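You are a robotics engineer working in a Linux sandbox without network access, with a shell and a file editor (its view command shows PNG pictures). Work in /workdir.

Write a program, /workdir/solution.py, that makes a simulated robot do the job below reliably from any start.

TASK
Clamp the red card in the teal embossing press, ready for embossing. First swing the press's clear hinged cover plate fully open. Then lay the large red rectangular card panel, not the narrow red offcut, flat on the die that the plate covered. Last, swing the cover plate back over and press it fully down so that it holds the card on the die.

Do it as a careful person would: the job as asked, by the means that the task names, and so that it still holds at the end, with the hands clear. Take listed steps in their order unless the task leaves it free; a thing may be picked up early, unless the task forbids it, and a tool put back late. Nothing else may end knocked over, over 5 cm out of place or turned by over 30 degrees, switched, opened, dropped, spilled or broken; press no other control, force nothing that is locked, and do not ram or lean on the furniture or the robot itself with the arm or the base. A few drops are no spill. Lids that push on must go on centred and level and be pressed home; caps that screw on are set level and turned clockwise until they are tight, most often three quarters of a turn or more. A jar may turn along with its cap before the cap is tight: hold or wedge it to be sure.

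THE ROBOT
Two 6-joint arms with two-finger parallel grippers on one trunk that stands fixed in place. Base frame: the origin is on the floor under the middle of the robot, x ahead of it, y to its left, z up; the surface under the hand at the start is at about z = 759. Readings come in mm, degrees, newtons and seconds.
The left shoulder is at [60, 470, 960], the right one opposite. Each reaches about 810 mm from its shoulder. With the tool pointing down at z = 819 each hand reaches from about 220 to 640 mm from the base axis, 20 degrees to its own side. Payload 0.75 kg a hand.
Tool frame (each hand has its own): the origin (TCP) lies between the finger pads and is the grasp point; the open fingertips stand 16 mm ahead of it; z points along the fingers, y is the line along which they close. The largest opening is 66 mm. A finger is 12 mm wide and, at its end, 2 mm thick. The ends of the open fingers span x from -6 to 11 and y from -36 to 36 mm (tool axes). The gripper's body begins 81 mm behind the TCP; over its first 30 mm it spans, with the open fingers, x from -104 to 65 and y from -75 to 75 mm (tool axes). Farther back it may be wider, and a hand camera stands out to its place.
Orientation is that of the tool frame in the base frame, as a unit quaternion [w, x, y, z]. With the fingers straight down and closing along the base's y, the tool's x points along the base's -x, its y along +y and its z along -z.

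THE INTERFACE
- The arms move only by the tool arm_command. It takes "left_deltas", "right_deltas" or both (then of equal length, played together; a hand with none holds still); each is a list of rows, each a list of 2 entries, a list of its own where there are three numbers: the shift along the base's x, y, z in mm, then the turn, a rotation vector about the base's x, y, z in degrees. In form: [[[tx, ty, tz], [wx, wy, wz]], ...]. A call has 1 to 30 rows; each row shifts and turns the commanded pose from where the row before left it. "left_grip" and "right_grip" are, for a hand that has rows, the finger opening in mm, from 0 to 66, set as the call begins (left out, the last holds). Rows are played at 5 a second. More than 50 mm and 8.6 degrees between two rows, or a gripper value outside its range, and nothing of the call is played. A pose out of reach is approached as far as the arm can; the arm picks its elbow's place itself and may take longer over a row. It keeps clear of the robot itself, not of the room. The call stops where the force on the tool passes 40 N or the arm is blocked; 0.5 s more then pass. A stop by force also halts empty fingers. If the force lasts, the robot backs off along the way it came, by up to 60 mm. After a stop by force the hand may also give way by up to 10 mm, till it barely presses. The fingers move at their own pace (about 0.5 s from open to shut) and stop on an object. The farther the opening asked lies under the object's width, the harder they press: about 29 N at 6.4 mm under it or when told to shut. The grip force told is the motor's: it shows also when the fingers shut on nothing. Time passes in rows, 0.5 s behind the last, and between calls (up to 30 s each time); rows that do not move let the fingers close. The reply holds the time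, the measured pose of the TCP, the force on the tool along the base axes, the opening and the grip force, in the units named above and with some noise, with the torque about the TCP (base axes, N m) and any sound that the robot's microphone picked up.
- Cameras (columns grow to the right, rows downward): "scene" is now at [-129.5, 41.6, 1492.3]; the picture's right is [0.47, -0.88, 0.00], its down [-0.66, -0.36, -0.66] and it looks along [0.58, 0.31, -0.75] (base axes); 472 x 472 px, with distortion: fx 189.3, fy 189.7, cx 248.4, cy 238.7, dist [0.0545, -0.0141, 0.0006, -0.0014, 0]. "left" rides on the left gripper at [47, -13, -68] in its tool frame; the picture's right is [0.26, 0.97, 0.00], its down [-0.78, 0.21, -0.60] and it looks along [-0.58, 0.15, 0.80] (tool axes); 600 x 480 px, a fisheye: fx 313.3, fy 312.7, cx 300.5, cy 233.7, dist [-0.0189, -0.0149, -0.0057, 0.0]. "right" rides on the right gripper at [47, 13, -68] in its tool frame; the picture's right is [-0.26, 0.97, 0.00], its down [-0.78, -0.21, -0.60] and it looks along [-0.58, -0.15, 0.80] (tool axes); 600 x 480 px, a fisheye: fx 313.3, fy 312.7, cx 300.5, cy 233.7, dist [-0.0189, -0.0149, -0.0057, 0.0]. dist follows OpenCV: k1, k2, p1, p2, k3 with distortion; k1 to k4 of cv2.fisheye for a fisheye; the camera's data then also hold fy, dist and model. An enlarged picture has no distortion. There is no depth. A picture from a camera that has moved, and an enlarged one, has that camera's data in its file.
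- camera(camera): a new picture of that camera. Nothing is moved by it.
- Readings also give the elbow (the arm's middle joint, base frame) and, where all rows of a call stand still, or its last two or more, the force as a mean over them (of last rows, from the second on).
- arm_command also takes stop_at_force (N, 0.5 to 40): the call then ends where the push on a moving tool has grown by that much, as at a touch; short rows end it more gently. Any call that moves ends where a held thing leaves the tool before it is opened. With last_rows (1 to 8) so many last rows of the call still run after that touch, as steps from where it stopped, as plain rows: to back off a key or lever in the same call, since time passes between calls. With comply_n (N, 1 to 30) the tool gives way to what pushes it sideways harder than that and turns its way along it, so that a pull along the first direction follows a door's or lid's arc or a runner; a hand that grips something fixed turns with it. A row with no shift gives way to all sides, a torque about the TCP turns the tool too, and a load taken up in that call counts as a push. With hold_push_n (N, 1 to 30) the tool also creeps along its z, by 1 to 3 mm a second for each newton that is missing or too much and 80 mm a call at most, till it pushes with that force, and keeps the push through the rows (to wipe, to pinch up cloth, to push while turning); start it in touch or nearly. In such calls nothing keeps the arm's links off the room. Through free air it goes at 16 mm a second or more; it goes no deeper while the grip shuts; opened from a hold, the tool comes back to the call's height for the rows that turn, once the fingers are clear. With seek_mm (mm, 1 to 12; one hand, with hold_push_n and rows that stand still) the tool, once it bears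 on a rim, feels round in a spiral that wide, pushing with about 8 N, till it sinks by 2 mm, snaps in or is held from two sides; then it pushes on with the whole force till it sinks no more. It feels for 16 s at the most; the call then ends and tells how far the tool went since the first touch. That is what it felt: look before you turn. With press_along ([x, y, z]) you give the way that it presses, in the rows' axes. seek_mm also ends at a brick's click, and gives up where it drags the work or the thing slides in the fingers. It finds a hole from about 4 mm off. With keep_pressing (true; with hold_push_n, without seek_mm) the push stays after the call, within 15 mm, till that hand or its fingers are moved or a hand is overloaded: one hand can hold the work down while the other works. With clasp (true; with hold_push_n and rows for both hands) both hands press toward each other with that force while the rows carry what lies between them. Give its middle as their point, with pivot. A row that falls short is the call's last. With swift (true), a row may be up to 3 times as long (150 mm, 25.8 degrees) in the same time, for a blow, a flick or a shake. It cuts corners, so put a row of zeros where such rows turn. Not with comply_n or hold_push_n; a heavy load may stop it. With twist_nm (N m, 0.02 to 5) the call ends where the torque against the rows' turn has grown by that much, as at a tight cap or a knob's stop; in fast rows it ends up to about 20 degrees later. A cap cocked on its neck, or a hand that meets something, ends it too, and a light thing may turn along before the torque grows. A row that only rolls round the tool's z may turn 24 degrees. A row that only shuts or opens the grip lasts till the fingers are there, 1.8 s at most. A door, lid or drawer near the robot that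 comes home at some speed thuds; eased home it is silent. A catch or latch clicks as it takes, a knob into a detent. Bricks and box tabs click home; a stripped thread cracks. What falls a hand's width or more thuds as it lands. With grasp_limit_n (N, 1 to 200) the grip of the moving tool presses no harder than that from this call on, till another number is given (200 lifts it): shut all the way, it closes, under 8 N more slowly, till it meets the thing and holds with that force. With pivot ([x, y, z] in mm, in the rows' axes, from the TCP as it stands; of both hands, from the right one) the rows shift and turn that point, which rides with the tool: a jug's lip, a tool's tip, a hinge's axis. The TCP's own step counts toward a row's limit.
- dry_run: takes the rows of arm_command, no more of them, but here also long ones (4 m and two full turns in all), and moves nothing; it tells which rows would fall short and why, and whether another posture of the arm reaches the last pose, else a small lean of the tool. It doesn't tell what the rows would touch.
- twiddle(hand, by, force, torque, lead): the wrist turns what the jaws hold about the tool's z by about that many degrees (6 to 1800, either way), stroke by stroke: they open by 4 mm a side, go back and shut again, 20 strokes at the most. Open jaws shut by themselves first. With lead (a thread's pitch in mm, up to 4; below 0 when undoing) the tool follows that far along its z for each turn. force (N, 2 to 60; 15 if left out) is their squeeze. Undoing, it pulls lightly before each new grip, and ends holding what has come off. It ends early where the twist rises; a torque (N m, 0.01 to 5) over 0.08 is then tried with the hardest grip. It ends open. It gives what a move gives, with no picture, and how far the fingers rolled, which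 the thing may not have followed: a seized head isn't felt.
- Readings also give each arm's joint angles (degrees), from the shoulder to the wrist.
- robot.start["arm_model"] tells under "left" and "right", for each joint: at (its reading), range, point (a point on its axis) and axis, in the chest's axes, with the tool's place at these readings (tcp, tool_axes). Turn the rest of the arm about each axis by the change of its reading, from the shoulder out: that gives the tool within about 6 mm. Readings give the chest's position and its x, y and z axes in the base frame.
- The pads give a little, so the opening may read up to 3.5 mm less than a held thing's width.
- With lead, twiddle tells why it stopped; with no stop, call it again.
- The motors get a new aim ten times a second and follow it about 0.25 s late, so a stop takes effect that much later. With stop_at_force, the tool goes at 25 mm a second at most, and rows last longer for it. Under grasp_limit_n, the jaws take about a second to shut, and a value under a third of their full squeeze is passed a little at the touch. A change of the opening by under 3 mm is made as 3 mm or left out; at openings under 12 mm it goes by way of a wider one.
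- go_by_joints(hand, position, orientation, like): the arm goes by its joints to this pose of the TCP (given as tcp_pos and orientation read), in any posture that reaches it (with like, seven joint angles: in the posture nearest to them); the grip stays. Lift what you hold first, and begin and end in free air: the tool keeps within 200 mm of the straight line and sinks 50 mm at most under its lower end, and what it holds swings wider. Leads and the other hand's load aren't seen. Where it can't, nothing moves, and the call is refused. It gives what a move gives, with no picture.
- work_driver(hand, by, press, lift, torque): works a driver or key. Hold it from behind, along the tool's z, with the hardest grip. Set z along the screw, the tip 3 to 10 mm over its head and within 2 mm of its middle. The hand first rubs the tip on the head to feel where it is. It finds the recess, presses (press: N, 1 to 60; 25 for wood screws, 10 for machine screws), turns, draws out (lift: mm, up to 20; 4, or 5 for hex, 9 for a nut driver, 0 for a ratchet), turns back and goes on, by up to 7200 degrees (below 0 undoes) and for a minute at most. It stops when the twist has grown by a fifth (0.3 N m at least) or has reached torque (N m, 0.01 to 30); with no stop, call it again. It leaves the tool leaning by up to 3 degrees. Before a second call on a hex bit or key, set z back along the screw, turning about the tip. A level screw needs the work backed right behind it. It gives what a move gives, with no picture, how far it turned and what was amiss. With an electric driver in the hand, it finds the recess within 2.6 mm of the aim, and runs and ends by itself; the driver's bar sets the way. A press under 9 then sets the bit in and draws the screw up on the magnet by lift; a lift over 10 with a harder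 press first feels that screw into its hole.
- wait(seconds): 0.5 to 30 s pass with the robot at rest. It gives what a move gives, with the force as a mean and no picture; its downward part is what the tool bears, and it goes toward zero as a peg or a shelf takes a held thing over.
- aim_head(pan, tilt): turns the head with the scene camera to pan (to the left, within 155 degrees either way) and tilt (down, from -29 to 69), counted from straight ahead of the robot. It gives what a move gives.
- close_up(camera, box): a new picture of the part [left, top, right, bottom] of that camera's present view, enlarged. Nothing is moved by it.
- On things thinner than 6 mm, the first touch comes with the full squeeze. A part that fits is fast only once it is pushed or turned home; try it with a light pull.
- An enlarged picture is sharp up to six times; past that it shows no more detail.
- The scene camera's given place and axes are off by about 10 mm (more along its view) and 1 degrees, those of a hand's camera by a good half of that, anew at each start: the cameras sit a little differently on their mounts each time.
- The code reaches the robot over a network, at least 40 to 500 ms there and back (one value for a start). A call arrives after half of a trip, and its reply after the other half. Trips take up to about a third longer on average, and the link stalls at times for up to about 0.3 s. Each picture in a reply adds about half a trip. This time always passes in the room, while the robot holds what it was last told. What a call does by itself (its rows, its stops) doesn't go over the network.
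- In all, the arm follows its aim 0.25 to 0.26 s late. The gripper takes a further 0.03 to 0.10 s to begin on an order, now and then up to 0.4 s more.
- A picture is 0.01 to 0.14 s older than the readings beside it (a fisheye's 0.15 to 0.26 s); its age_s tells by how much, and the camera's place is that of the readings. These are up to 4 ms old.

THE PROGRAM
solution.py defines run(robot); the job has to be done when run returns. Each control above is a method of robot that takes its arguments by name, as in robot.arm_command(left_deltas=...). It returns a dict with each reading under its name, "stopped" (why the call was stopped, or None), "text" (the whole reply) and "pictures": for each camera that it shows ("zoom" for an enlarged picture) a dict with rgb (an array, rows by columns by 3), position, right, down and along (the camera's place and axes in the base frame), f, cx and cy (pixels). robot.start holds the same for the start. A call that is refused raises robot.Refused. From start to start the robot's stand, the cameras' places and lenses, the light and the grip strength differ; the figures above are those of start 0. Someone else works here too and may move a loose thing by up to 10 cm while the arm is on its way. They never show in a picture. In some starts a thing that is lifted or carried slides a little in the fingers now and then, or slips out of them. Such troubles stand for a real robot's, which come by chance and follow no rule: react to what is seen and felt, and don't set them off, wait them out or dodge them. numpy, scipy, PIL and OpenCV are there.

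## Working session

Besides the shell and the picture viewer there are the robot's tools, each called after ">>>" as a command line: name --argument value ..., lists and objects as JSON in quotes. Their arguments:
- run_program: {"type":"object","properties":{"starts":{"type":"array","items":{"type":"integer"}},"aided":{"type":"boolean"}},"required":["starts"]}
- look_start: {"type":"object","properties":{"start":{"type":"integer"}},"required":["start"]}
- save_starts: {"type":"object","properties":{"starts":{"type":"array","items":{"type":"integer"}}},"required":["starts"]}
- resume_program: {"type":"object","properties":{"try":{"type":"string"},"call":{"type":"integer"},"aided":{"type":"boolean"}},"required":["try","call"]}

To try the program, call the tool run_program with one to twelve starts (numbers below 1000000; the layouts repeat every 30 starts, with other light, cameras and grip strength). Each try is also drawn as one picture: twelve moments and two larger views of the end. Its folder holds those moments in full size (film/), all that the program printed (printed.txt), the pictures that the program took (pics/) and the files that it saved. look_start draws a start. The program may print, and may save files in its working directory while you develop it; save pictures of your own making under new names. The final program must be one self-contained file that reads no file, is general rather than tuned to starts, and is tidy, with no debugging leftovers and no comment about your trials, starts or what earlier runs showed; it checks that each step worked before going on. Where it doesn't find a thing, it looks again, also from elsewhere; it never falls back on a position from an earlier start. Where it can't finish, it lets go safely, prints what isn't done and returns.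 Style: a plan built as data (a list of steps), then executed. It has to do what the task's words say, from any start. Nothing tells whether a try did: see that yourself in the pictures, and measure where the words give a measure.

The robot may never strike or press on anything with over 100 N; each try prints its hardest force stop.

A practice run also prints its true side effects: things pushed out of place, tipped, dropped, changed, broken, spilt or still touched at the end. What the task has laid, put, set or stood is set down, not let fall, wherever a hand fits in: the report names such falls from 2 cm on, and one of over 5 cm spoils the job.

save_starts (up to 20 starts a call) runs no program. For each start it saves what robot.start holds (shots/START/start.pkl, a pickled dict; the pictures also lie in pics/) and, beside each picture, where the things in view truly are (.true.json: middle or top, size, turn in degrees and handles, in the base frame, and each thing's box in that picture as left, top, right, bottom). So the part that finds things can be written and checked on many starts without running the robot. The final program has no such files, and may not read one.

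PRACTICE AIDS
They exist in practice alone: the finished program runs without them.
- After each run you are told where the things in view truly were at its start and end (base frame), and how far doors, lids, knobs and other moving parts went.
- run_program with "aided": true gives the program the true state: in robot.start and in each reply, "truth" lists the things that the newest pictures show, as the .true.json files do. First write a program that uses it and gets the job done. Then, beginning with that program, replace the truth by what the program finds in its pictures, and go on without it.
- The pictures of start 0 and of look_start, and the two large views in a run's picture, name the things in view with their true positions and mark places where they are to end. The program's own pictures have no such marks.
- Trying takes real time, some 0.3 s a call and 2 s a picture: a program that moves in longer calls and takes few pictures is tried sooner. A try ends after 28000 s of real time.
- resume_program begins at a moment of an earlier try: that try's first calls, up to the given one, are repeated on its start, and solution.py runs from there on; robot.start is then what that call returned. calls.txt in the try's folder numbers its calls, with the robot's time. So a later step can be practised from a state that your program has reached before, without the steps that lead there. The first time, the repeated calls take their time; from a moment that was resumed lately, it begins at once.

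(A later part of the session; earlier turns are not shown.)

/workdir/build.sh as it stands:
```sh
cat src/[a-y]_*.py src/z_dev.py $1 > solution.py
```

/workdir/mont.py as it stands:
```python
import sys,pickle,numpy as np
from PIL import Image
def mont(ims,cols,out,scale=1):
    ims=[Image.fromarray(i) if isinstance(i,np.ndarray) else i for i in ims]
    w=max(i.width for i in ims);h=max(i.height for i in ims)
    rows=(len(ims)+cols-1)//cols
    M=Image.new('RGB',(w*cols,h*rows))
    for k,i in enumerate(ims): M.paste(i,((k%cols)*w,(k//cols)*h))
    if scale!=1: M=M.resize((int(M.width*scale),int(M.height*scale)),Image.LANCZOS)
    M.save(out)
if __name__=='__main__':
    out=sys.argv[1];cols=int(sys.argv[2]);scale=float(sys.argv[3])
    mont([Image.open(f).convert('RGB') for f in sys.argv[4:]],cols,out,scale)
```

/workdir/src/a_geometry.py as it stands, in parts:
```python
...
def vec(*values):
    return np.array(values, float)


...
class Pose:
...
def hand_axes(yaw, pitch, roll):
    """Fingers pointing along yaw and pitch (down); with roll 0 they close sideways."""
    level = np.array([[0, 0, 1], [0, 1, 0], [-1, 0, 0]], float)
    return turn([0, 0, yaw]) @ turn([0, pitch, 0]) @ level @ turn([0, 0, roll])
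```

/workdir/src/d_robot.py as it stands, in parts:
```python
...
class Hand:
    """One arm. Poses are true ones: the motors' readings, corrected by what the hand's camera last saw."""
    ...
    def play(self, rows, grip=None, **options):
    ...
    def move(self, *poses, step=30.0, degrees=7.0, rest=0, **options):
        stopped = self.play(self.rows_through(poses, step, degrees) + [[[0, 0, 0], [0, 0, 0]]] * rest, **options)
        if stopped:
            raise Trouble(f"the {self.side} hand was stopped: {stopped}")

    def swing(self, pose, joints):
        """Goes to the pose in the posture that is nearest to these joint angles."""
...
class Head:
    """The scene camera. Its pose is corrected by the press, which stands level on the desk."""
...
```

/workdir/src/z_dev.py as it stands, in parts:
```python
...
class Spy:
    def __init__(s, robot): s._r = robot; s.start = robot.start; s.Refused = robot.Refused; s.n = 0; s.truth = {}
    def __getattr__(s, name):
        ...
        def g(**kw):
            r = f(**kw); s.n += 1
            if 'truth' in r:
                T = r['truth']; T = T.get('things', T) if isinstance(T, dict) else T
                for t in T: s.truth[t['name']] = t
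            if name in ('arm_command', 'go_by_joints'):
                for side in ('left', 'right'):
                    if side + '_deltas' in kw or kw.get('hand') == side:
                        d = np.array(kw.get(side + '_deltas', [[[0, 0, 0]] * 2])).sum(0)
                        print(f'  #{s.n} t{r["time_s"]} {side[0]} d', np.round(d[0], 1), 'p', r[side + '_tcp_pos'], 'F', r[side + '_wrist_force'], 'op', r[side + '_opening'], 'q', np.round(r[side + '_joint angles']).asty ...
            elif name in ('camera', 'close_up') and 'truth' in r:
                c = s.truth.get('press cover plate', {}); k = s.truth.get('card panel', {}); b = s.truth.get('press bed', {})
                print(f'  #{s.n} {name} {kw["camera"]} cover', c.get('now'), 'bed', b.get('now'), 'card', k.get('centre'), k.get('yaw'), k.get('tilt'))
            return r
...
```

>>> run_program --starts '[0]' --aided true

```text
start 0: the program ran to its end; ended at 42 s after 41 calls; force stops 0; side effects: press cover is still touched; press cover does not stay where it was left; picture: runs/008_start0/film.png
truly, at the start (base frame, mm): press cover plate middle [403.0, 71.0, 801.0], turned to -0.0 degrees (shut 0.0, open 108.0); card panel middle [400.0, 350.0, 857.0], turned -90.0 degrees; die of the embossing press top [405.0, 70.0, 799.0], turned -90.0 degrees; floating hinge of the press cover middle [405.0, 6.0, 801.0], slid to -0.3 (shut 0.0, open 1.0); press bed middle [405.0, 72.0, 794.0], slid to 0.0 (shut 0.0, open 250.0); roller bearings middle [530.0, 70.0, 823.0], slid to -0.0 (shut 0.0, open 3.0); press roller middle [530.0, 70.0, 820.0], turned to -0.0 degrees (shut 0.0, open 360.0); embossing press middle [530.0, 70.0, 815.0], turned -90.0 degrees; pen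 pot middle [400.0, 350.0, 808.0], turned -90.0 degrees; press crank middle [530.0, 196.0, 809.0], turned to 0.0 degrees (shut 0.0, open 1800.0)
truly, at the end (base frame, mm): press cover plate middle [403.0, 69.0, 817.0], turned to 13.7 degrees (shut 0.0, open 108.0); card panel middle [400.0, 350.0, 857.0], turned -90.0 degrees; die of the embossing press top [405.0, 70.0, 799.0], turned -90.0 degrees; press bed middle [405.0, 72.0, 794.0], slid to 0.0 (shut 0.0, open 250.0); floating hinge of the press cover middle [405.0, 6.0, 801.0], slid to -0.5 (shut 0.0, open 1.0); roller bearings middle [530.0, 70.0, 823.0], slid to -0.0 (shut 0.0, open 3.0); press roller middle [530.0, 70.0, 820.0], turned to 0.0 degrees (shut 0.0, open 360.0); embossing press middle [530.0, 70.0, 815.0], turned -90.0 degrees; press crank middle [530.0, 196.0, 809.0], turned to 0.0 degrees (shut 0.0, open 1800.0); pen pot middle [400.0, 350.0, 808.0], turned -90.0 degrees; paper sheet middle [581.0, 705.0, 761.0], its own corners [[560.0, 832.0, 759.0], [457.0, 738.0, 759.0], [602.0, 578.0, 762.0], [705.0, 672.0, 762.0]], 100% lying open; paper sheet middle [584.0, 710.0, 761.0], its own corners [[560.0, 836.0, 759.0], [459.0, 740.0, 759.0], [607.0, 583.0, 762.0], [709.0, 679.0, 762.0]], 100% lying open; gift tag middle [676.0, 273.0, 769.0], turned -124.0 degrees; cover of the winter card middle [648.0, 430.0, 763.0], turned to -0.0 degrees (shut 0.0, open 170.0); winter card middle [648.0, 430.0, 762.0], turned -90.0 degrees
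truly, parts that move: press cover plate turns from 0 (shut) to 108 (open) degrees: -0 at the start, -0 to 17 on the way, 13.7 at the end; floating hinge of the press cover slides from 0 (shut) to 1 (open) mm: -0.3 at the start, -0.5 to -0.3 on the way, -0.5 at the end; press bed slides from 0 (shut) to 250 (open) mm: 0 at the start, 0 to 0 on the way, 0 at the end; roller bearings slides from 0 (shut) to 3 (open) mm: -0 at the start, -0 to -0 on the way, -0 at the end; press roller turns from 0 (shut) to 360 (open) degrees: -0 at the start, -0 to -0 on the way, 0 at the end; press crank turns from 0 (shut) to 1800 (open) degrees: 0 at the start, 0 to 0 on the way, 0 at the end; cover of the winter card turns from 0 (shut) to 170 (open) degrees: -0 at the start, -0 to -0 on the way, -0 at the end
-6.3, -15.0, 7.7] op 24.1 q [ 74  42  97  61 -28  49]  
  #20 t23.5 r d [0 0 0] p [302.7, 72.8, 806.4] F [-6.5, -12.6, 7.3] op 24.1 q [ 74  42  97  61 -28  49]  
  #21 camera right cover -0.0 bed 0.0 card [400.0, 350.0, 857.0] -90.0 0
    fit 0.83 shift [-0.3 -0.1 -0.1] turn [-0.  -0.3 -0. ] at [403.1  46.8 799.4] 0.1s
0.8308270676691729 [-12.63504627 -12.80902026   5.37320106] [ 1.1548119  -1.76925412 -0.58753205]
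  #22 t25.5 r d [ 9.1  8.5 -0.9] p [310.9, 81.6, 804.6] F [-6.8, -15.5, 6.7] op 24.1 q [ 73  44  94  64 -26  46]  
  #23 t26.6 r d [ 0.9 -0.3  0.9] p [311.3, 81.7, 804.6] F [-5.0, -15.0, 7.2] op 24.1 q [ 73  44  94  64 -26  45]  
  #24 t27.7 r d [ 0.5 -0.4  0.9] p [311.8, 81.6, 804.7] F [-4.8, -11.3, 4.8] op 24.1 q [ 73  44  94  64 -26  45]  
  #25 t28.7 r d [0 0 0] p [311.9, 81.8, 804.8] F [-4.6, -10.2, 5.5] op 24.3 q [ 73  44  94  64 -26  45]  
  #26 camera right cover 0.0 bed 0.0 card [400.0, 350.0, 857.0] -90.0 0
    fit 0.93 shift [-0.7  0.2  0.6] turn [0.  0.4 0.1] at [402.5  47.4 799. ] 0.0s
0.9271844660194175 [-11.90131538 -13.05220103   4.73298681] [ 1.11507747 -2.14462459 -0.69052815]
  #27 close_up scene cover 0.0 bed 0.0 card [400.0, 350.0, 857.0] -90.0 0
  #28 t30.8 r d [-0.4 -0.3  7.6] p [312.2, 80.7, 803.6] F [0.4, 6.3, -5.0] op 24.1 q [ 73  44  94  65 -26  47]  
  #29 close_up scene cover 0.0 bed 0.0 card [400.0, 350.0, 857.0] -90.0 0
  #30 t33.0 r d [-0.7  0.2 14.9] p [311.5, 75.3, 803.1] F [1.3, -1.3, -8.0] op 24.1 q [ 74  44  94  73 -28  46]  
  #31 close_up scene cover 0.0 bed 0.0 card [400.0, 350.0, 857.0] -90.0 0
  #32 t35.5 r d [-0.3  4.6 21.5] p [310.3, 78.8, 819.6] F [-1.2, -4.2, -9.7] op 24.5 q [ 75  43  92  81 -32  45]  
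  #33 close_up scene cover 7.9 bed 0.0 card [400.0, 350.0, 857.0] -90.0 0
  #34 t37.4 r d [ 0.6 -0.5 10.8] p [311.3, 78.9, 830.7] F [0.0, -3.6, -9.6] op 24.5 q [ 76  43  90  87 -36  46]  
  #35 close_up scene cover 16.4 bed 0.0 card [400.0, 350.0, 857.0] -90.0 0
  #36 t38.8 r d [0 0 0] p [311.3, 79.1, 831.9] F [0.6, -1.2, -9.2] op 24.5 q [ 76  43  90  87 -36  46]  
  #37 camera right cover 17.0 bed 0.0 card [400.0, 350.0, 857.0] -90.0 0
  #38 t40.7 r d [  0.1   1.4 -10.3] p [310.1, 86.8, 827.7] F [3.1, 18.3, -11.7] op 24.5 q [ 75  42  92  77 -29  46]  
  #39 close_up scene cover 13.5 bed 0.0 card [400.0, 350.0, 857.0] -90.0 0
  #40 t42.1 r d [0 0 0] p [310.1, 86.6, 827.9] F [2.7, 18.0, -10.5] op 24.5 q [ 75  42  92  77 -29  46]  
  #41 camera right cover 13.7 bed 0.0 card [400.0, 350.0, 857.0] -90.0 0
```

```bash
cd /workdir && cat runs/008_start0/printed.txt | cut -c1-220; python3 mont.py /tmp/m.png 4 0.8 runs/008_start0/fit0[6-9].jpg runs/008_start0/fit10.jpg runs/008_start0/pics/037_right.png runs/008_start0/pics/035_zoom.png runs/008_start0/pics/027_zoom.png
```

```text
  #1 t3.0 r d [ -49.8 -327.6   10.8] p [301.5, -378.5, 1025.6] F [12.0, 5.5, 3.8] op 66.1 q [ 20 -19 116   1  83  20]  
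  #2 t5.9 l d [ -2.4 306.1 -59.9] p [327.0, 558.6, 1056.3] F [-0.5, -0.4, 5.5] op 66.1 q [-18 -15 106   0  88 -19]  
  #4 camera scene cover -0.0 bed 0.0 card [400.0, 350.0, 857.0] -90.0 0
  #5 close_up scene cover -0.0 bed 0.0 card [400.0, 350.0, 857.0] -90.0 0
    fit 0.92 shift [ 0.1 -0.1 -0.6] turn [-0.3  0.5  1.4] at [403.7  47.  798.4] 0.2s
    fit 0.92 shift [ 0.1 -0.1 -0.6] turn [-0.2  0.5  9.4] at [403.7  47.  798.4] 0.2s
    fit 0.92 shift [ 0.1 -0.1 -0.6] turn [-0.3  0.5 -6.6] at [403.7  47.  798.4] 0.2s
[403.27017486  46.93109585 799.        ] -1.1675081512902252
  #6 t9.5 r d [0 0 0] p [300.2, -380.0, 1025.0] F [9.3, 3.7, 0.9] op 66.1 q [ 20 -19 116   1  83  20]  
  #7 camera right cover -0.0 bed 0.0 card [400.0, 350.0, 857.0] -90.0 0
    fit 1.00 shift [-1.5  0.3 -1. ] turn [0.1 0.1 0.7] at [ 298.7 -379.1 1023.9] 0.1s
  #8 t11.0 l d [0 0 0] p [327.4, 559.8, 1055.0] F [-1.0, -1.3, 2.9] op 66.1 q [-19 -15 107   0  88 -19]  
  #9 camera left cover -0.0 bed 0.0 card [400.0, 350.0, 857.0] -90.0 0
    fit 0.98 shift [-5.3  2.6  2.7] turn [-0.2  0.  -0.4] at [ 322.2  561.8 1057.6] 0.2s
True [1.4861814  0.93698637 1.14498926] True [ 5.22170425  1.99624122 -2.68320243]
  #10 t14.5 r d [0 0 0] p [287.4, 23.7, 902.8] F [-3.2, -15.3, 3.1] op 66.1 q [ 75  23 110  74 -27  35]  
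  #11 t15.6 r d [0 0 0] p [287.5, 23.9, 902.9] F [-2.7, -13.8, 2.9] op 66.1 q [ 75  23 110  74 -27  35]  
  #12 camera right cover -0.0 bed 0.0 card [400.0, 350.0, 857.0] -90.0 0
    fit 0.73 shift [-1.  12.2  3.1] turn [-2.1 -0.6 -0.8] at [403.6  53.7 802.5] 0.2s
0.7253731343283583 [  1.11529299 -12.10479164  -3.5228246 ] [2.13988833 0.57411507 0.77302029]
  #13 t17.2 r d [ -5.   27.1 -43.5] p [282.3, 49.0, 858.6] F [-2.6, -13.8, 5.7] op 66.1 q [ 77  32 105  71 -31  39]  
  #14 t18.3 r d [0 0 0] p [282.2, 49.7, 858.3] F [-1.3, -12.1, 5.7] op 66.1 q [ 77  33 104  71 -31  39]  
  #15 camera right cover -0.0 bed 0.0 card [400.0, 350.0, 857.0] -90.0 0
    fit 0.90 shift [ 12.8   1.7 -10. ] turn [1.2 2.6 1.4] at [413.1  52.8 784. ] 0.1s
0.8997050147492626 [-12.10625997 -13.27109415   5.87840244] [ 0.95552254 -2.01680042 -0.60995411]
  #16 t19.9 r d [ 13.7  14.4 -39.3] p [295.6, 64.6, 820.3] F [-5.4, -15.1, 6.2] op 24.1 q [ 74  39 100  62 -28  48]  
  #17 t21.0 r d [0 0 0] p [295.7, 64.9, 820.4] F [-4.9, -13.6, 6.4] op 24.1 q [ 74  39 100  62 -28  48]  
  #18 camera right cover -0.0 bed 0.0 card [400.0, 350.0, 857.0] -90.0 0
    fit 0.98 shift [ 0.8 -0.4  0.6] turn [-0.2  0.  -0. ] at [404.1  46.5 799.6] 0.1s
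0.9809160305343512 [-12.8980211  -12.88260225   5.24454552] [ 1.1416074  -2.03019957 -0.61249965]
  #19 t22.4 r d [  7.2   7.7 -14.8] p [302.6, 72.5, 806.3] F [-6.3, -15.0, 7.7] op 24.1 q [ 74  42  97  61 -28  49]  
  #20 t23.5 r d [0 0 0] p [302.7, 72.8, 806.4] F [-6.5, -12.6, 7.3] op 24.1 q [ 74  42  97  61 -28  49]  
  #21 camera right cover -0.0 bed 0.0 card [400.0, 350.0, 857.0] -90.0 0
    fit 0.83 shift [-0.3 -0.1 -0.1] turn [-0.  -0.3 -0. ] at [403.1  46.8 799.4] 0.1s
0.8308270676691729 [-12.63504627 -12.80902026   5.37320106] [ 1.1548119  -1.76925412 -0.58753205]
  #22 t25.5 r d [ 9.1  8.5 -0.9] p [310.9, 81.6, 804.6] F [-6.8, -15.5, 6.7] op 24.1 q [ 73  44  94  64 -26  46]  
  #23 t26.6 r d [ 0.9 -0.3  0.9] p [311.3, 81.7, 804.6] F [-5.0, -15.0, 7.2] op 24.1 q [ 73  44  94  64 -26  45]  
  #24 t27.7 r d [ 0.5 -0.4  0.9] p [311.8, 81.6, 804.7] F [-4.8, -11.3, 4.8] op 24.1 q [ 73  44  94  64 -26  45]  
  #25 t28.7 r d [0 0 0] p [311.9, 81.8, 804.8] F [-4.6, -10.2, 5.5] op 24.3 q [ 73  44  94  64 -26  45]  
  #26 camera right cover 0.0 bed 0.0 card [400.0, 350.0, 857.0] -90.0 0
    fit 0.93 shift [-0.7  0.2  0.6] turn [0.  0.4 0.1] at [402.5  47.4 799. ] 0.0s
0.9271844660194175 [-11.90131538 -13.05220103   4.73298681] [ 1.11507747 -2.14462459 -0.69052815]
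  #27 close_up scene cover 0.0 bed 0.0 card [400.0, 350.0, 857.0] -90.0 0
  #28 t30.8 r d [-0.4 -0.3  7.6] p [312.2, 80.7, 803.6] F [0.4, 6.3, -5.0] op 24.1 q [ 73  44  94  65 -26  47]  
  #29 close_up scene cover 0.0 bed 0.0 card [400.0, 350.0, 857.0] -90.0 0
  #30 t33.0 r d [-0.7  0.2 14.9] p [311.5, 75.3, 803.1] F [1.3, -1.3, -8.0] op 24.1 q [ 74  44  94  73 -28  46]  
  #31 close_up scene cover 0.0 bed 0.0 card [400.0, 350.0, 857.0] -90.0 0
  #32 t35.5 r d [-0.3  4.6 21.5] p [310.3, 78.8, 819.6] F [-1.2, -4.2, -9.7] op 24.5 q [ 75  43  92  81 -32  45]  
  #33 close_up scene cover 7.9 bed 0.0 card [400.0, 350.0, 857.0] -90.0 0
  #34 t37.4 r d [ 0.6 -0.5 10.8] p [311.3, 78.9, 830.7] F [0.0, -3.6, -9.6] op 24.5 q [ 76  43  90  87 -36  46]  
  #35 close_up scene cover 16.4 bed 0.0 card [400.0, 350.0, 857.0] -90.0 0
  #36 t38.8 r d [0 0 0] p [311.3, 79.1, 831.9] F [0.6, -1.2, -9.2] op 24.5 q [ 76  43  90  87 -36  46]  
  #37 camera right cover 17.0 bed 0.0 card [400.0, 350.0, 857.0] -90.0 0
  #38 t40.7 r d [  0.1   1.4 -10.3] p [310.1, 86.8, 827.7] F [3.1, 18.3, -11.7] op 24.5 q [ 75  42  92  77 -29  46]  
  #39 close_up scene cover 13.5 bed 0.0 card [400.0, 350.0, 857.0] -90.0 0
  #40 t42.1 r d [0 0 0] p [310.1, 86.6, 827.9] F [2.7, 18.0, -10.5] op 24.5 q [ 75  42  92  77 -29  46]  
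  #41 camera right cover 13.7 bed 0.0 card [400.0, 350.0, 857.0] -90.0 0Traceback (most recent call last):
  File "/workdir/mont.py", line 13, in <module>
    mont([Image.open(f).convert('RGB') for f in sys.argv[4:]],cols,out,scale)
          ~~~~~~~~~~^^^
    fp = builtins.open(filename, "rb")
FileNotFoundError: [Errno 2] No such file or directory: 'runs/008_start0/pics/037_right.png'
```

View /tmp/m.png

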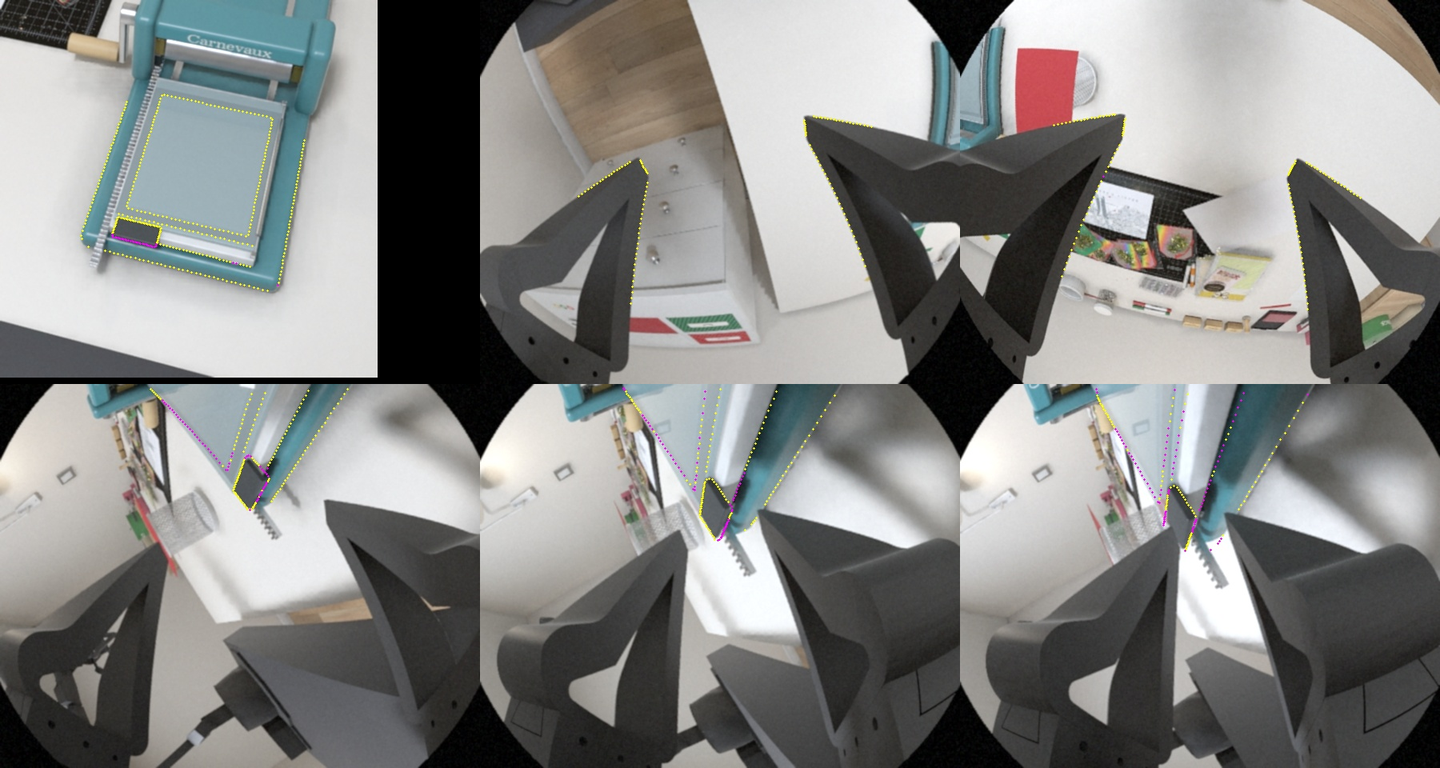

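```bash
cd /workdir && ls runs/008_start0 runs/008_start0/pics; cat runs/008_start0/calls.txt | cut -c1-250 | sed -n 20,45p
```

```text
runs/008_start0:
calls.txt
film
film.png
fit01.jpg
fit02.jpg
fit03.jpg
fit04.jpg
fit05.jpg
fit06.jpg
fit07.jpg
fit08.jpg
fit09.jpg
fit10.jpg
pics
printed.txt
solution.py

runs/008_start0/pics:
000_left.json
000_left.png
000_right.json
000_right.png
000_scene.json
000_scene.png
005_scene.json
005_scene.png
006_zoom.json
006_zoom.png
008_right.json
008_right.png
010_left.json
010_left.png
014_right.json
014_right.png
017_right.json
017_right.png
021_right.json
021_right.png
024_right.json
024_right.png
030_right.json
030_right.png
031_zoom.json
031_zoom.png
034_zoom.json
034_zoom.png
036_zoom.json
036_zoom.png
038_zoom.json
038_zoom.png
041_zoom.json
041_zoom.png
043_right.json
043_right.png
045_zoom.json
045_zoom.png
047_right.json
047_right.png
20 23.5 s arm_command
21 23.6 s camera
22 25.5 s arm_command
23 26.6 s arm_command
24 27.7 s arm_command
25 28.7 s arm_command
26 28.9 s camera
27 29.2 s close_up
28 30.8 s arm_command
29 31.0 s close_up
30 33.0 s arm_command
31 33.1 s close_up
32 35.5 s arm_command
33 35.6 s close_up
34 37.4 s arm_command
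35 37.6 s close_up
36 38.8 s arm_command
37 39.0 s camera
38 40.7 s arm_command
39 40.9 s close_up
40 42.1 s arm_command
41 42.2 s camera
```

```bash
cd /workdir && python3 mont.py /tmp/m.png 4 0.8 runs/008_start0/fit0[6-9].jpg runs/008_start0/fit10.jpg runs/008_start0/pics/043_right.png runs/008_start0/pics/031_zoom.png runs/008_start0/pics/041_zoom.png && echo ok
```

```text
ok
```

View /tmp/m.png

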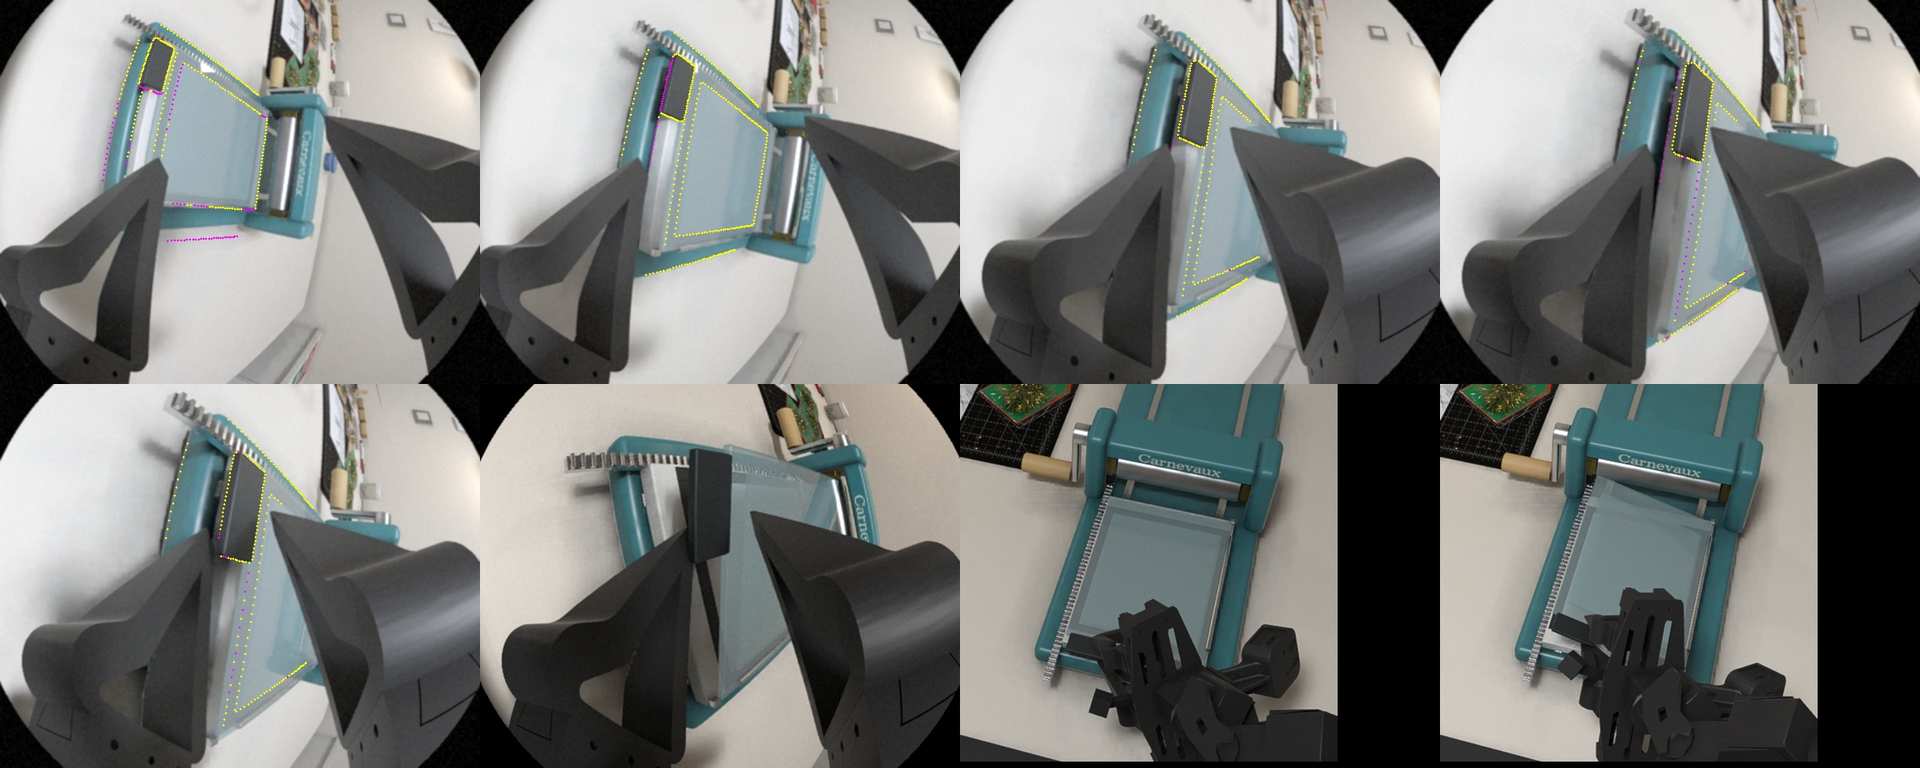

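```bash
cd /workdir && python3 - <<'E'
s=open('src/z_dev.py').read()
s=s.replace("            r = f(**kw); s.n += 1\n","            r = f(**kw); s.n += 1\n            with open('calls.pkl', 'ab') as fh: pickle.dump((s.n, name, kw, {k: v for k, v in r.items() if k != 'pictures'}), fh)\n")
s=s.replace("s.n = 0; s.truth = {}","s.n = 0; s.truth = {}; pickle.dump((0, 'start', {}, {k: v for k, v in robot.start.items() if k != 'pictures'}), open('calls.pkl', 'wb'))")
open('src/z_dev.py','w').write(s)
E
cat > e5.py <<'E'
def run(robot):
    robot=Spy(robot)
    L,R,H=Hand(robot,'left'),Hand(robot,'right'),Head(robot)
    R.move(Pose(vec(300,-380,1020),hand_axes(0,90,0)),rest=2);L.move(Pose(vec(330,560,1050),hand_axes(0,90,0)),rest=2)
    rng=np.random.default_rng(1)
    def wiggle(h):
        tot=np.zeros(6)
        for k in range(14):
            new=np.r_[rng.uniform(-18,18,3),rng.uniform(-5,5,3)];d=new-tot;tot=new
            h.play([[(d[:3]/3).tolist(),(d[3:]/3).tolist()]]*3+[[[0,0,0],[0,0,0]]]*2)
        for d in [[0,0,4]]*8+[[0,0,-4]]*8:
            h.play([[d,[0,0,0]]]+[[[0,0,0],[0,0,0]]]*2)
    R.swing(Pose(vec(300,20,890),hand_axes(45,30,90)),[75,30,0,110,64,-30,45]);wiggle(R)
    R.swing(Pose(vec(300,-380,1020),hand_axes(0,90,0)),[20,-18,0,116,0,83,20])
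    L.swing(Pose(vec(340,250,960),hand_axes(-60,5,-90)),[40,10,0,140,0,-70,90]);wiggle(L)
    L.move(Pose(vec(340,110,930),hand_axes(-60,15,-90)),rest=2);wiggle(L)
E
sh build.sh e5.py
```

```text
(no output)
```

>>> run_program --starts '[0,1,2]'

```text
start 0: the program ran to its end; ended at 150 s after 96 calls; force stops 0; side effects: none; picture: runs/009_start0/film.png
truly, at the start (base frame, mm): press cover plate middle [403.0, 71.0, 801.0], turned to -0.0 degrees (shut 0.0, open 108.0); card panel middle [400.0, 350.0, 857.0], turned -90.0 degrees; die of the embossing press top [405.0, 70.0, 799.0], turned -90.0 degrees; floating hinge of the press cover middle [405.0, 6.0, 801.0], slid to -0.3 (shut 0.0, open 1.0); press bed middle [405.0, 72.0, 794.0], slid to 0.0 (shut 0.0, open 250.0); roller bearings middle [530.0, 70.0, 823.0], slid to -0.0 (shut 0.0, open 3.0); press roller middle [530.0, 70.0, 820.0], turned to -0.0 degrees (shut 0.0, open 360.0); embossing press middle [530.0, 70.0, 815.0], turned -90.0 degrees; pen pot middle [400.0, 350.0, 808.0], turned -90.0 degrees; press crank middle [530.0, 196.0, 809.0], turned to 0.0 degrees (shut 0.0, open 1800.0)
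truly, at the end (base frame, mm): press cover plate middle [403.0, 71.0, 801.0], turned to -0.0 degrees (shut 0.0, open 108.0); card panel middle [400.0, 350.0, 857.0], turned -90.0 degrees; die of the embossing press top [405.0, 70.0, 799.0], turned -90.0 degrees; press bed middle [405.0, 72.0, 794.0], slid to 0.0 (shut 0.0, open 250.0); floating hinge of the press cover middle [405.0, 6.0, 801.0], slid to -0.3 (shut 0.0, open 1.0); press roller middle [530.0, 70.0, 820.0], turned to -0.0 degrees (shut 0.0, open 360.0); press crank middle [530.0, 196.0, 809.0], turned to 0.0 degrees (shut 0.0, open 1800.0); embossing press middle [530.0, 70.0, 815.0], turned -90.0 degrees; pen pot middle [400.0, 350.0, 808.0], turned -90.0 degrees; gift tag middle [676.0, 273.0, 769.0], turned -124.0 degrees
truly, parts that move: press cover plate turns from 0 (shut) to 108 (open) degrees: -0 at the start, -0 to -0 on the way, -0 at the end; floating hinge of the press cover slides from 0 (shut) to 1 (open) mm: -0.3 at the start, -0.3 to -0.3 on the way, -0.3 at the end; press bed slides from 0 (shut) to 250 (open) mm: 0 at the start, 0 to 0 on the way, 0 at the end; roller bearings slides from 0 (shut) to 3 (open) mm: -0 at the start, -0 to -0 on the way, -0 at the end; press roller turns from 0 (shut) to 360 (open) degrees: -0 at the start, -0 to -0 on the way, -0 at the end; press crank turns from 0 (shut) to 1800 (open) degrees: 0 at the start, 0 to 0 on the way, 0 at the end; cover of the winter card turns from 0 (shut) to 170 (open) degrees: -0 at the start, -0 to -0 on the way, -0 at the end
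.7, 127.6, 922.2] F [9.9, -6.8, -10.4] op 66.1 q [ 48   8 143 -15 -43  97]  
  #75 t121.4 l d [ -1.5 -27.9   4.8] p [321.4, 102.9, 932.7] F [-2.7, 7.1, 6.2] op 66.1 q [ 55  10 141   0 -46  87]  
  #76 t123.1 l d [  4.3  11.6 -19.1] p [325.4, 112.9, 914.2] F [-3.0, 1.1, 5.7] op 66.1 q [ 46  13 141 -21 -49  97]  
  #77 t124.8 l d [ -3.9 -12.1   1.7] p [322.2, 103.2, 915.0] F [-3.6, 8.9, 3.8] op 66.1 q [ 54  13 141  -2 -48  90]  
  #78 t126.5 l d [32.7 22.4 17.3] p [350.7, 124.0, 920.5] F [-1.9, 1.5, -10.6] op 66.1 q [ 40  10 136 -40 -39 116]  
  #79 t128.1 l d [-30.1 -15.7 -20.8] p [326.8, 107.0, 916.3] F [3.4, -1.3, 7.3] op 66.1 q [ 48  14 140 -17 -50  95]  
  #80 t129.8 l d [ 6.1 -9.5 23.3] p [327.7, 99.1, 922.5] F [-1.7, 0.1, -9.3] op 66.1 q [ 47  11 137 -26 -41 105]  
  #81 t131.1 l d [0 0 4] p [328.5, 98.6, 926.7] F [-2.1, 2.1, -10.7] op 66.1 q [ 47  10 137 -26 -41 106]  
  #82 t132.3 l d [0 0 4] p [329.1, 99.4, 931.2] F [-0.5, 0.1, -10.7] op 66.1 q [ 47  10 137 -27 -40 106]  
  #83 t133.6 l d [0 0 4] p [329.0, 99.3, 934.4] F [-1.9, 1.5, -9.8] op 66.1 q [ 47   9 137 -28 -39 107]  
  #84 t134.9 l d [0 0 4] p [328.9, 99.5, 939.5] F [-1.5, 1.5, -10.7] op 66.1 q [ 47   8 137 -28 -39 108]  
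  #85 t136.2 l d [0 0 4] p [329.2, 99.7, 941.8] F [-1.8, 0.0, -10.5] op 66.1 q [ 47   8 137 -29 -38 108]  
  #86 t137.4 l d [0 0 4] p [329.2, 99.9, 946.0] F [-1.0, 1.9, -10.3] op 66.1 q [ 47   7 136 -29 -37 109]  
  #87 t138.7 l d [0 0 4] p [329.7, 99.7, 950.2] F [-0.9, 1.7, -10.1] op 66.1 q [ 47   6 136 -30 -36 110]  
  #88 t140.0 l d [0 0 4] p [329.7, 99.1, 954.4] F [1.5, -0.4, -10.8] op 66.1 q [ 47   5 136 -30 -36 110]  
  #89 t141.3 l d [ 0  0 -4] p [330.7, 98.9, 955.9] F [-2.3, 3.2, 0.0] op 66.1 q [ 47   5 136 -30 -36 110]  
  #90 t142.6 l d [ 0  0 -4] p [331.3, 98.0, 958.9] F [-2.1, 1.5, 5.5] op 66.1 q [ 47   5 136 -29 -37 109]  
  #91 t143.8 l d [ 0  0 -4] p [331.7, 97.5, 957.0] F [-0.6, 1.5, 6.8] op 66.1 q [ 47   6 136 -29 -37 108]  
  #92 t145.1 l d [ 0  0 -4] p [332.5, 96.8, 953.4] F [0.7, -0.3, 5.5] op 66.1 q [ 47   7 136 -28 -38 108]  
  #93 t146.4 l d [ 0  0 -4] p [332.7, 96.3, 949.7] F [0.2, -0.9, 7.1] op 66.1 q [ 47   8 136 -28 -39 107]  
  #94 t147.7 l d [ 0  0 -4] p [332.5, 96.3, 946.3] F [1.2, -1.9, 7.0] op 66.1 q [ 47   8 136 -27 -40 106]  
  #95 t148.9 l d [ 0  0 -4] p [332.5, 96.6, 941.9] F [2.4, -2.2, 7.1] op 66.1 q [ 47   9 136 -27 -40 106]  
  #96 t150.2 l d [ 0  0 -4] p [332.6, 96.6, 938.6] F [1.5, -2.4, 7.3] op 66.1 q [ 47  10 136 -26 -41 105]

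start 1: the program ran to its end; ended at 182 s after 96 calls; force stops 0; side effects: none; picture: runs/009_start1/film.png
truly, at the start (base frame, mm): press cover plate middle [403.0, -29.0, 801.0], turned to -0.0 degrees (shut 0.0, open 108.0); card panel middle [400.0, 250.0, 857.0], turned -90.0 degrees; die of the embossing press top [405.0, -30.0, 799.0], turned -90.0 degrees; floating hinge of the press cover middle [405.0, -94.0, 801.0], slid to -0.3 (shut 0.0, open 1.0); press bed middle [405.0, -28.0, 794.0], slid to 0.0 (shut 0.0, open 250.0); pen pot middle [400.0, 250.0, 808.0], turned -90.0 degrees; roller bearings middle [530.0, -30.0, 823.0], slid to -0.0 (shut 0.0, open 3.0); press roller middle [530.0, -30.0, 820.0], turned to -0.0 degrees (shut 0.0, open 360.0); embossing press middle [530.0, -30.0, 815.0], turned -90.0 degrees; press crank middle [530.0, 97.0, 809.0], turned to 0.0 degrees (shut 0.0, open 1800.0); gift tag middle [676.0, 174.0, 769.0], turned -124.0 degrees
truly, at the end (base frame, mm): press cover plate middle [403.0, -29.0, 801.0], turned to -0.0 degrees (shut 0.0, open 108.0); card panel middle [400.0, 250.0, 857.0], turned -90.0 degrees; die of the embossing press top [405.0, -30.0, 799.0], turned -90.0 degrees; press bed middle [405.0, -28.0, 794.0], slid to 0.0 (shut 0.0, open 250.0); pen pot middle [400.0, 250.0, 808.0], turned -90.0 degrees; press crank middle [530.0, 97.0, 809.0], turned to 0.0 degrees (shut 0.0, open 1800.0); floating hinge of the press cover middle [405.0, -94.0, 801.0], slid to -0.3 (shut 0.0, open 1.0); roller bearings middle [530.0, -30.0, 823.0], slid to -0.0 (shut 0.0, open 3.0); press roller middle [530.0, -30.0, 820.0], turned to -0.0 degrees (shut 0.0, open 360.0); embossing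 press middle [530.0, -30.0, 815.0], turned -90.0 degrees; gift tag middle [676.0, 174.0, 769.0], turned -124.0 degrees; cover of the winter card middle [648.0, 330.0, 763.0], turned to -0.0 degrees (shut 0.0, open 170.0)
truly, parts that move: press cover plate turns from 0 (shut) to 108 (open) degrees: -0 at the start, -0 to -0 on the way, -0 at the end; floating hinge of the press cover slides from 0 (shut) to 1 (open) mm: -0.3 at the start, -0.3 to -0.3 on the way, -0.3 at the end; press bed slides from 0 (shut) to 250 (open) mm: 0 at the start, 0 to 0 on the way, 0 at the end; roller bearings slides from 0 (shut) to 3 (open) mm: -0 at the start, -0 to -0 on the way, -0 at the end; press roller turns from 0 (shut) to 360 (open) degrees: -0 at the start, -0 to -0 on the way, -0 at the end; press crank turns from 0 (shut) to 1800 (open) degrees: 0 at the start, 0 to 0 on the way, 0 at the end; cover of the winter card turns from 0 (shut) to 170 (open) degrees: -0 at the start, -0 to -0 on the way, -0 at the end
8.4, 919.0] F [10.9, -8.0, -11.9] op 65.9 q [ 48   8 143 -15 -43  97]  
  #75 t146.8 l d [ -1.5 -27.9   4.8] p [320.5, 103.2, 929.0] F [-7.5, 10.4, 2.7] op 65.9 q [ 55  10 141   0 -46  87]  
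  #76 t148.8 l d [  4.3  11.6 -19.1] p [324.1, 111.7, 912.8] F [-5.1, 2.1, 7.1] op 65.9 q [ 47  13 141 -21 -49  97]  
  #77 t150.8 l d [ -3.9 -12.1   1.7] p [321.5, 101.9, 913.8] F [-5.5, 9.9, 4.8] op 65.9 q [ 54  13 140  -1 -48  90]  
  #78 t152.8 l d [32.7 22.4 17.3] p [350.7, 123.5, 916.3] F [-2.0, 0.2, -12.3] op 65.9 q [ 39  11 136 -41 -39 117]  
  #79 t154.8 l d [-30.1 -15.7 -20.8] p [327.4, 106.7, 916.1] F [4.4, -2.5, 7.5] op 65.9 q [ 48  14 140 -18 -49  95]  
  #80 t156.8 l d [ 6.1 -9.5 23.3] p [326.4, 98.9, 919.1] F [-3.2, 0.8, -12.3] op 65.9 q [ 47  12 137 -26 -42 105]  
  #81 t158.3 l d [0 0 4] p [327.5, 98.8, 923.0] F [-1.2, -1.6, -11.1] op 65.9 q [ 47  11 137 -26 -41 105]  
  #82 t159.9 l d [0 0 4] p [327.8, 98.9, 926.4] F [-2.3, -0.2, -12.6] op 65.9 q [ 47  10 137 -27 -40 106]  
  #83 t161.5 l d [0 0 4] p [328.4, 98.8, 930.1] F [-2.4, 1.6, -11.1] op 65.9 q [ 47  10 137 -28 -39 107]  
  #84 t163.1 l d [0 0 4] p [328.2, 98.2, 934.3] F [-2.6, 1.6, -12.0] op 65.9 q [ 47   9 136 -29 -38 108]  
  #85 t164.7 l d [0 0 4] p [328.2, 98.7, 938.4] F [-2.3, 1.2, -12.0] op 65.9 q [ 47   8 136 -29 -38 109]  
  #86 t166.3 l d [0 0 4] p [328.7, 98.9, 942.0] F [-1.5, 1.3, -13.3] op 65.9 q [ 47   7 136 -30 -37 109]  
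  #87 t167.8 l d [0 0 4] p [328.7, 98.7, 947.1] F [-0.4, 0.8, -11.6] op 65.9 q [ 47   6 136 -30 -36 110]  
  #88 t169.4 l d [0 0 4] p [329.2, 98.8, 950.8] F [-1.0, 2.9, -11.8] op 65.9 q [ 47   6 136 -31 -35 111]  
  #89 t170.9 l d [ 0  0 -4] p [330.1, 98.1, 952.7] F [0.1, 1.2, -3.0] op 65.9 q [ 47   6 136 -31 -35 111]  
  #90 t172.5 l d [ 0  0 -4] p [330.3, 96.9, 956.3] F [-0.6, 0.3, 3.4] op 65.9 q [ 47   6 136 -30 -36 110]  
  #91 t174.1 l d [ 0  0 -4] p [331.3, 96.7, 957.2] F [1.6, -0.8, 6.6] op 65.9 q [ 47   6 136 -29 -37 109]  
  #92 t175.7 l d [ 0  0 -4] p [331.6, 96.0, 952.9] F [1.1, -2.2, 7.9] op 65.9 q [ 47   7 136 -29 -38 108]  
  #93 t177.3 l d [ 0  0 -4] p [331.5, 95.9, 948.9] F [3.1, -3.0, 6.2] op 65.9 q [ 47   8 136 -28 -39 108]  
  #94 t178.9 l d [ 0  0 -4] p [331.7, 96.1, 946.1] F [2.3, -2.4, 7.6] op 65.9 q [ 47   8 136 -28 -39 107]  
  #95 t180.5 l d [ 0  0 -4] p [331.9, 95.6, 941.7] F [2.9, -2.5, 7.4] op 65.9 q [ 47   9 136 -27 -40 106]  
  #96 t182.1 l d [ 0  0 -4] p [332.0, 95.7, 937.7] F [2.5, -3.1, 6.6] op 65.9 q [ 47  10 136 -27 -41 106]

start 2: the program ran to its end; ended at 142 s after 96 calls; force stops 0; side effects: none; picture: runs/009_start2/film.png
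truly, at the start (base frame, mm): press cover plate middle [403.0, 21.0, 801.0], turned to -0.0 degrees (shut 0.0, open 108.0); card panel middle [400.0, 300.0, 857.0], turned -90.0 degrees; die of the embossing press top [405.0, 20.0, 799.0], turned -90.0 degrees; floating hinge of the press cover middle [405.0, -44.0, 801.0], slid to -0.3 (shut 0.0, open 1.0); pen pot middle [400.0, 300.0, 808.0], turned -90.0 degrees; press bed middle [405.0, 22.0, 794.0], slid to 0.0 (shut 0.0, open 250.0); press crank middle [530.0, 147.0, 809.0], turned to 0.0 degrees (shut 0.0, open 1800.0); roller bearings middle [530.0, 20.0, 823.0], slid to -0.0 (shut 0.0, open 3.0); press roller middle [530.0, 20.0, 820.0], turned to -0.0 degrees (shut 0.0, open 360.0); embossing press middle [530.0, 20.0, 815.0], turned -90.0 degrees; gift tag middle [676.0, 224.0, 769.0], turned -124.0 degrees; cover of the winter card middle [648.0, 380.0, 763.0], turned to -0.0 degrees (shut 0.0, open 170.0)
truly, at the end (base frame, mm): press cover plate middle [403.0, 21.0, 801.0], turned to -0.0 degrees (shut 0.0, open 108.0); card panel middle [400.0, 300.0, 857.0], turned -90.0 degrees; die of the embossing press top [405.0, 20.0, 799.0], turned -90.0 degrees; press bed middle [405.0, 22.0, 794.0], slid to 0.0 (shut 0.0, open 250.0); floating hinge of the press cover middle [405.0, -44.0, 801.0], slid to -0.3 (shut 0.0, open 1.0); roller bearings middle [530.0, 20.0, 823.0], slid to -0.0 (shut 0.0, open 3.0); press roller middle [530.0, 20.0, 820.0], turned to -0.0 degrees (shut 0.0, open 360.0); press crank middle [530.0, 147.0, 809.0], turned to 0.0 degrees (shut 0.0, open 1800.0); pen pot middle [400.0, 300.0, 808.0], turned -90.0 degrees; embossing press middle [530.0, 20.0, 815.0], turned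 -90.0 degrees; gift tag middle [676.0, 224.0, 769.0], turned -124.0 degrees
truly, parts that move: press cover plate turns from 0 (shut) to 108 (open) degrees: -0 at the start, -0 to -0 on the way, -0 at the end; floating hinge of the press cover slides from 0 (shut) to 1 (open) mm: -0.3 at the start, -0.3 to -0.3 on the way, -0.3 at the end; press bed slides from 0 (shut) to 250 (open) mm: 0 at the start, 0 to 0 on the way, 0 at the end; press crank turns from 0 (shut) to 1800 (open) degrees: 0 at the start, 0 to 0 on the way, 0 at the end; roller bearings slides from 0 (shut) to 3 (open) mm: -0 at the start, -0 to -0 on the way, -0 at the end; press roller turns from 0 (shut) to 360 (open) degrees: -0 at the start, -0 to -0 on the way, -0 at the end; cover of the winter card turns from 0 (shut) to 170 (open) degrees: -0 at the start, -0 to -0 on the way, -0 at the end
.9, 920.1] F [9.5, -7.0, -11.2] op 66.0 q [ 48   9 143 -15 -44  97]  
  #75 t114.9 l d [ -1.5 -27.9   4.8] p [321.5, 102.5, 930.1] F [-5.0, 9.6, 7.4] op 66.0 q [ 55  10 141   0 -46  87]  
  #76 t116.5 l d [  4.3  11.6 -19.1] p [327.4, 111.4, 914.8] F [-2.9, -0.5, 7.3] op 66.0 q [ 46  13 140 -21 -49  97]  
  #77 t118.1 l d [ -3.9 -12.1   1.7] p [322.0, 102.2, 913.8] F [-6.3, 10.3, 3.6] op 66.0 q [ 54  14 140  -2 -48  90]  
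  #78 t119.7 l d [32.7 22.4 17.3] p [350.8, 122.5, 918.1] F [-2.5, 1.3, -11.1] op 66.0 q [ 40  11 136 -40 -40 116]  
  #79 t121.3 l d [-30.1 -15.7 -20.8] p [328.3, 105.7, 914.7] F [4.0, -3.1, 8.7] op 66.0 q [ 48  14 140 -17 -50  95]  
  #80 t122.9 l d [ 6.1 -9.5 23.3] p [329.5, 99.3, 919.5] F [-2.4, 2.8, -11.8] op 66.0 q [ 47  12 137 -26 -42 105]  
  #81 t124.0 l d [0 0 4] p [330.7, 99.7, 924.0] F [-2.4, 2.4, -12.1] op 66.0 q [ 46  11 137 -27 -41 106]  
  #82 t125.2 l d [0 0 4] p [330.8, 99.9, 930.2] F [-1.3, 0.8, -11.1] op 66.0 q [ 46  10 137 -28 -40 106]  
  #83 t126.4 l d [0 0 4] p [331.4, 100.6, 933.5] F [-1.0, 0.5, -12.1] op 66.0 q [ 46   9 137 -28 -40 107]  
  #84 t127.6 l d [0 0 4] p [331.7, 101.0, 936.9] F [-0.7, 2.8, -10.9] op 66.0 q [ 46   9 137 -28 -39 108]  
  #85 t128.8 l d [0 0 4] p [331.1, 100.8, 940.9] F [-0.8, 2.4, -12.3] op 66.0 q [ 46   8 137 -28 -38 108]  
  #86 t130.0 l d [0 0 4] p [331.4, 99.8, 943.9] F [-0.3, 2.2, -11.6] op 66.0 q [ 46   7 136 -29 -37 109]  
  #87 t131.2 l d [0 0 4] p [331.6, 99.5, 948.7] F [-1.1, 2.1, -12.0] op 66.0 q [ 46   6 136 -30 -36 110]  
  #88 t132.3 l d [0 0 4] p [331.8, 99.3, 952.9] F [-0.9, 2.4, -10.9] op 66.0 q [ 46   6 136 -30 -36 110]  
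  #89 t133.5 l d [ 0  0 -4] p [332.5, 98.6, 954.1] F [-1.0, 0.1, -2.3] op 66.0 q [ 46   6 136 -30 -36 110]  
  #90 t134.7 l d [ 0  0 -4] p [333.4, 98.0, 957.5] F [-0.5, 1.3, 3.0] op 66.0 q [ 46   6 136 -29 -37 109]  
  #91 t135.9 l d [ 0  0 -4] p [334.2, 97.3, 956.7] F [0.1, 0.7, 6.5] op 66.0 q [ 46   6 136 -29 -38 108]  
  #92 t137.1 l d [ 0  0 -4] p [334.2, 96.7, 954.3] F [2.3, -1.4, 7.7] op 66.0 q [ 46   7 136 -28 -38 108]  
  #93 t138.3 l d [ 0  0 -4] p [333.8, 95.8, 951.6] F [3.1, -3.6, 8.4] op 66.0 q [ 47   8 136 -28 -39 107]  
  #94 t139.5 l d [ 0  0 -4] p [333.3, 96.1, 947.4] F [3.0, -3.1, 7.9] op 66.0 q [ 47   8 136 -27 -40 106]  
  #95 t140.7 l d [ 0  0 -4] p [333.1, 96.2, 943.6] F [2.9, -3.0, 7.0] op 66.0 q [ 47   9 136 -27 -40 106]  
  #96 t141.8 l d [ 0  0 -4] p [332.8, 95.7, 939.4] F [3.2, -2.1, 7.7] op 66.0 q [ 47  10 136 -26 -41 105]
```

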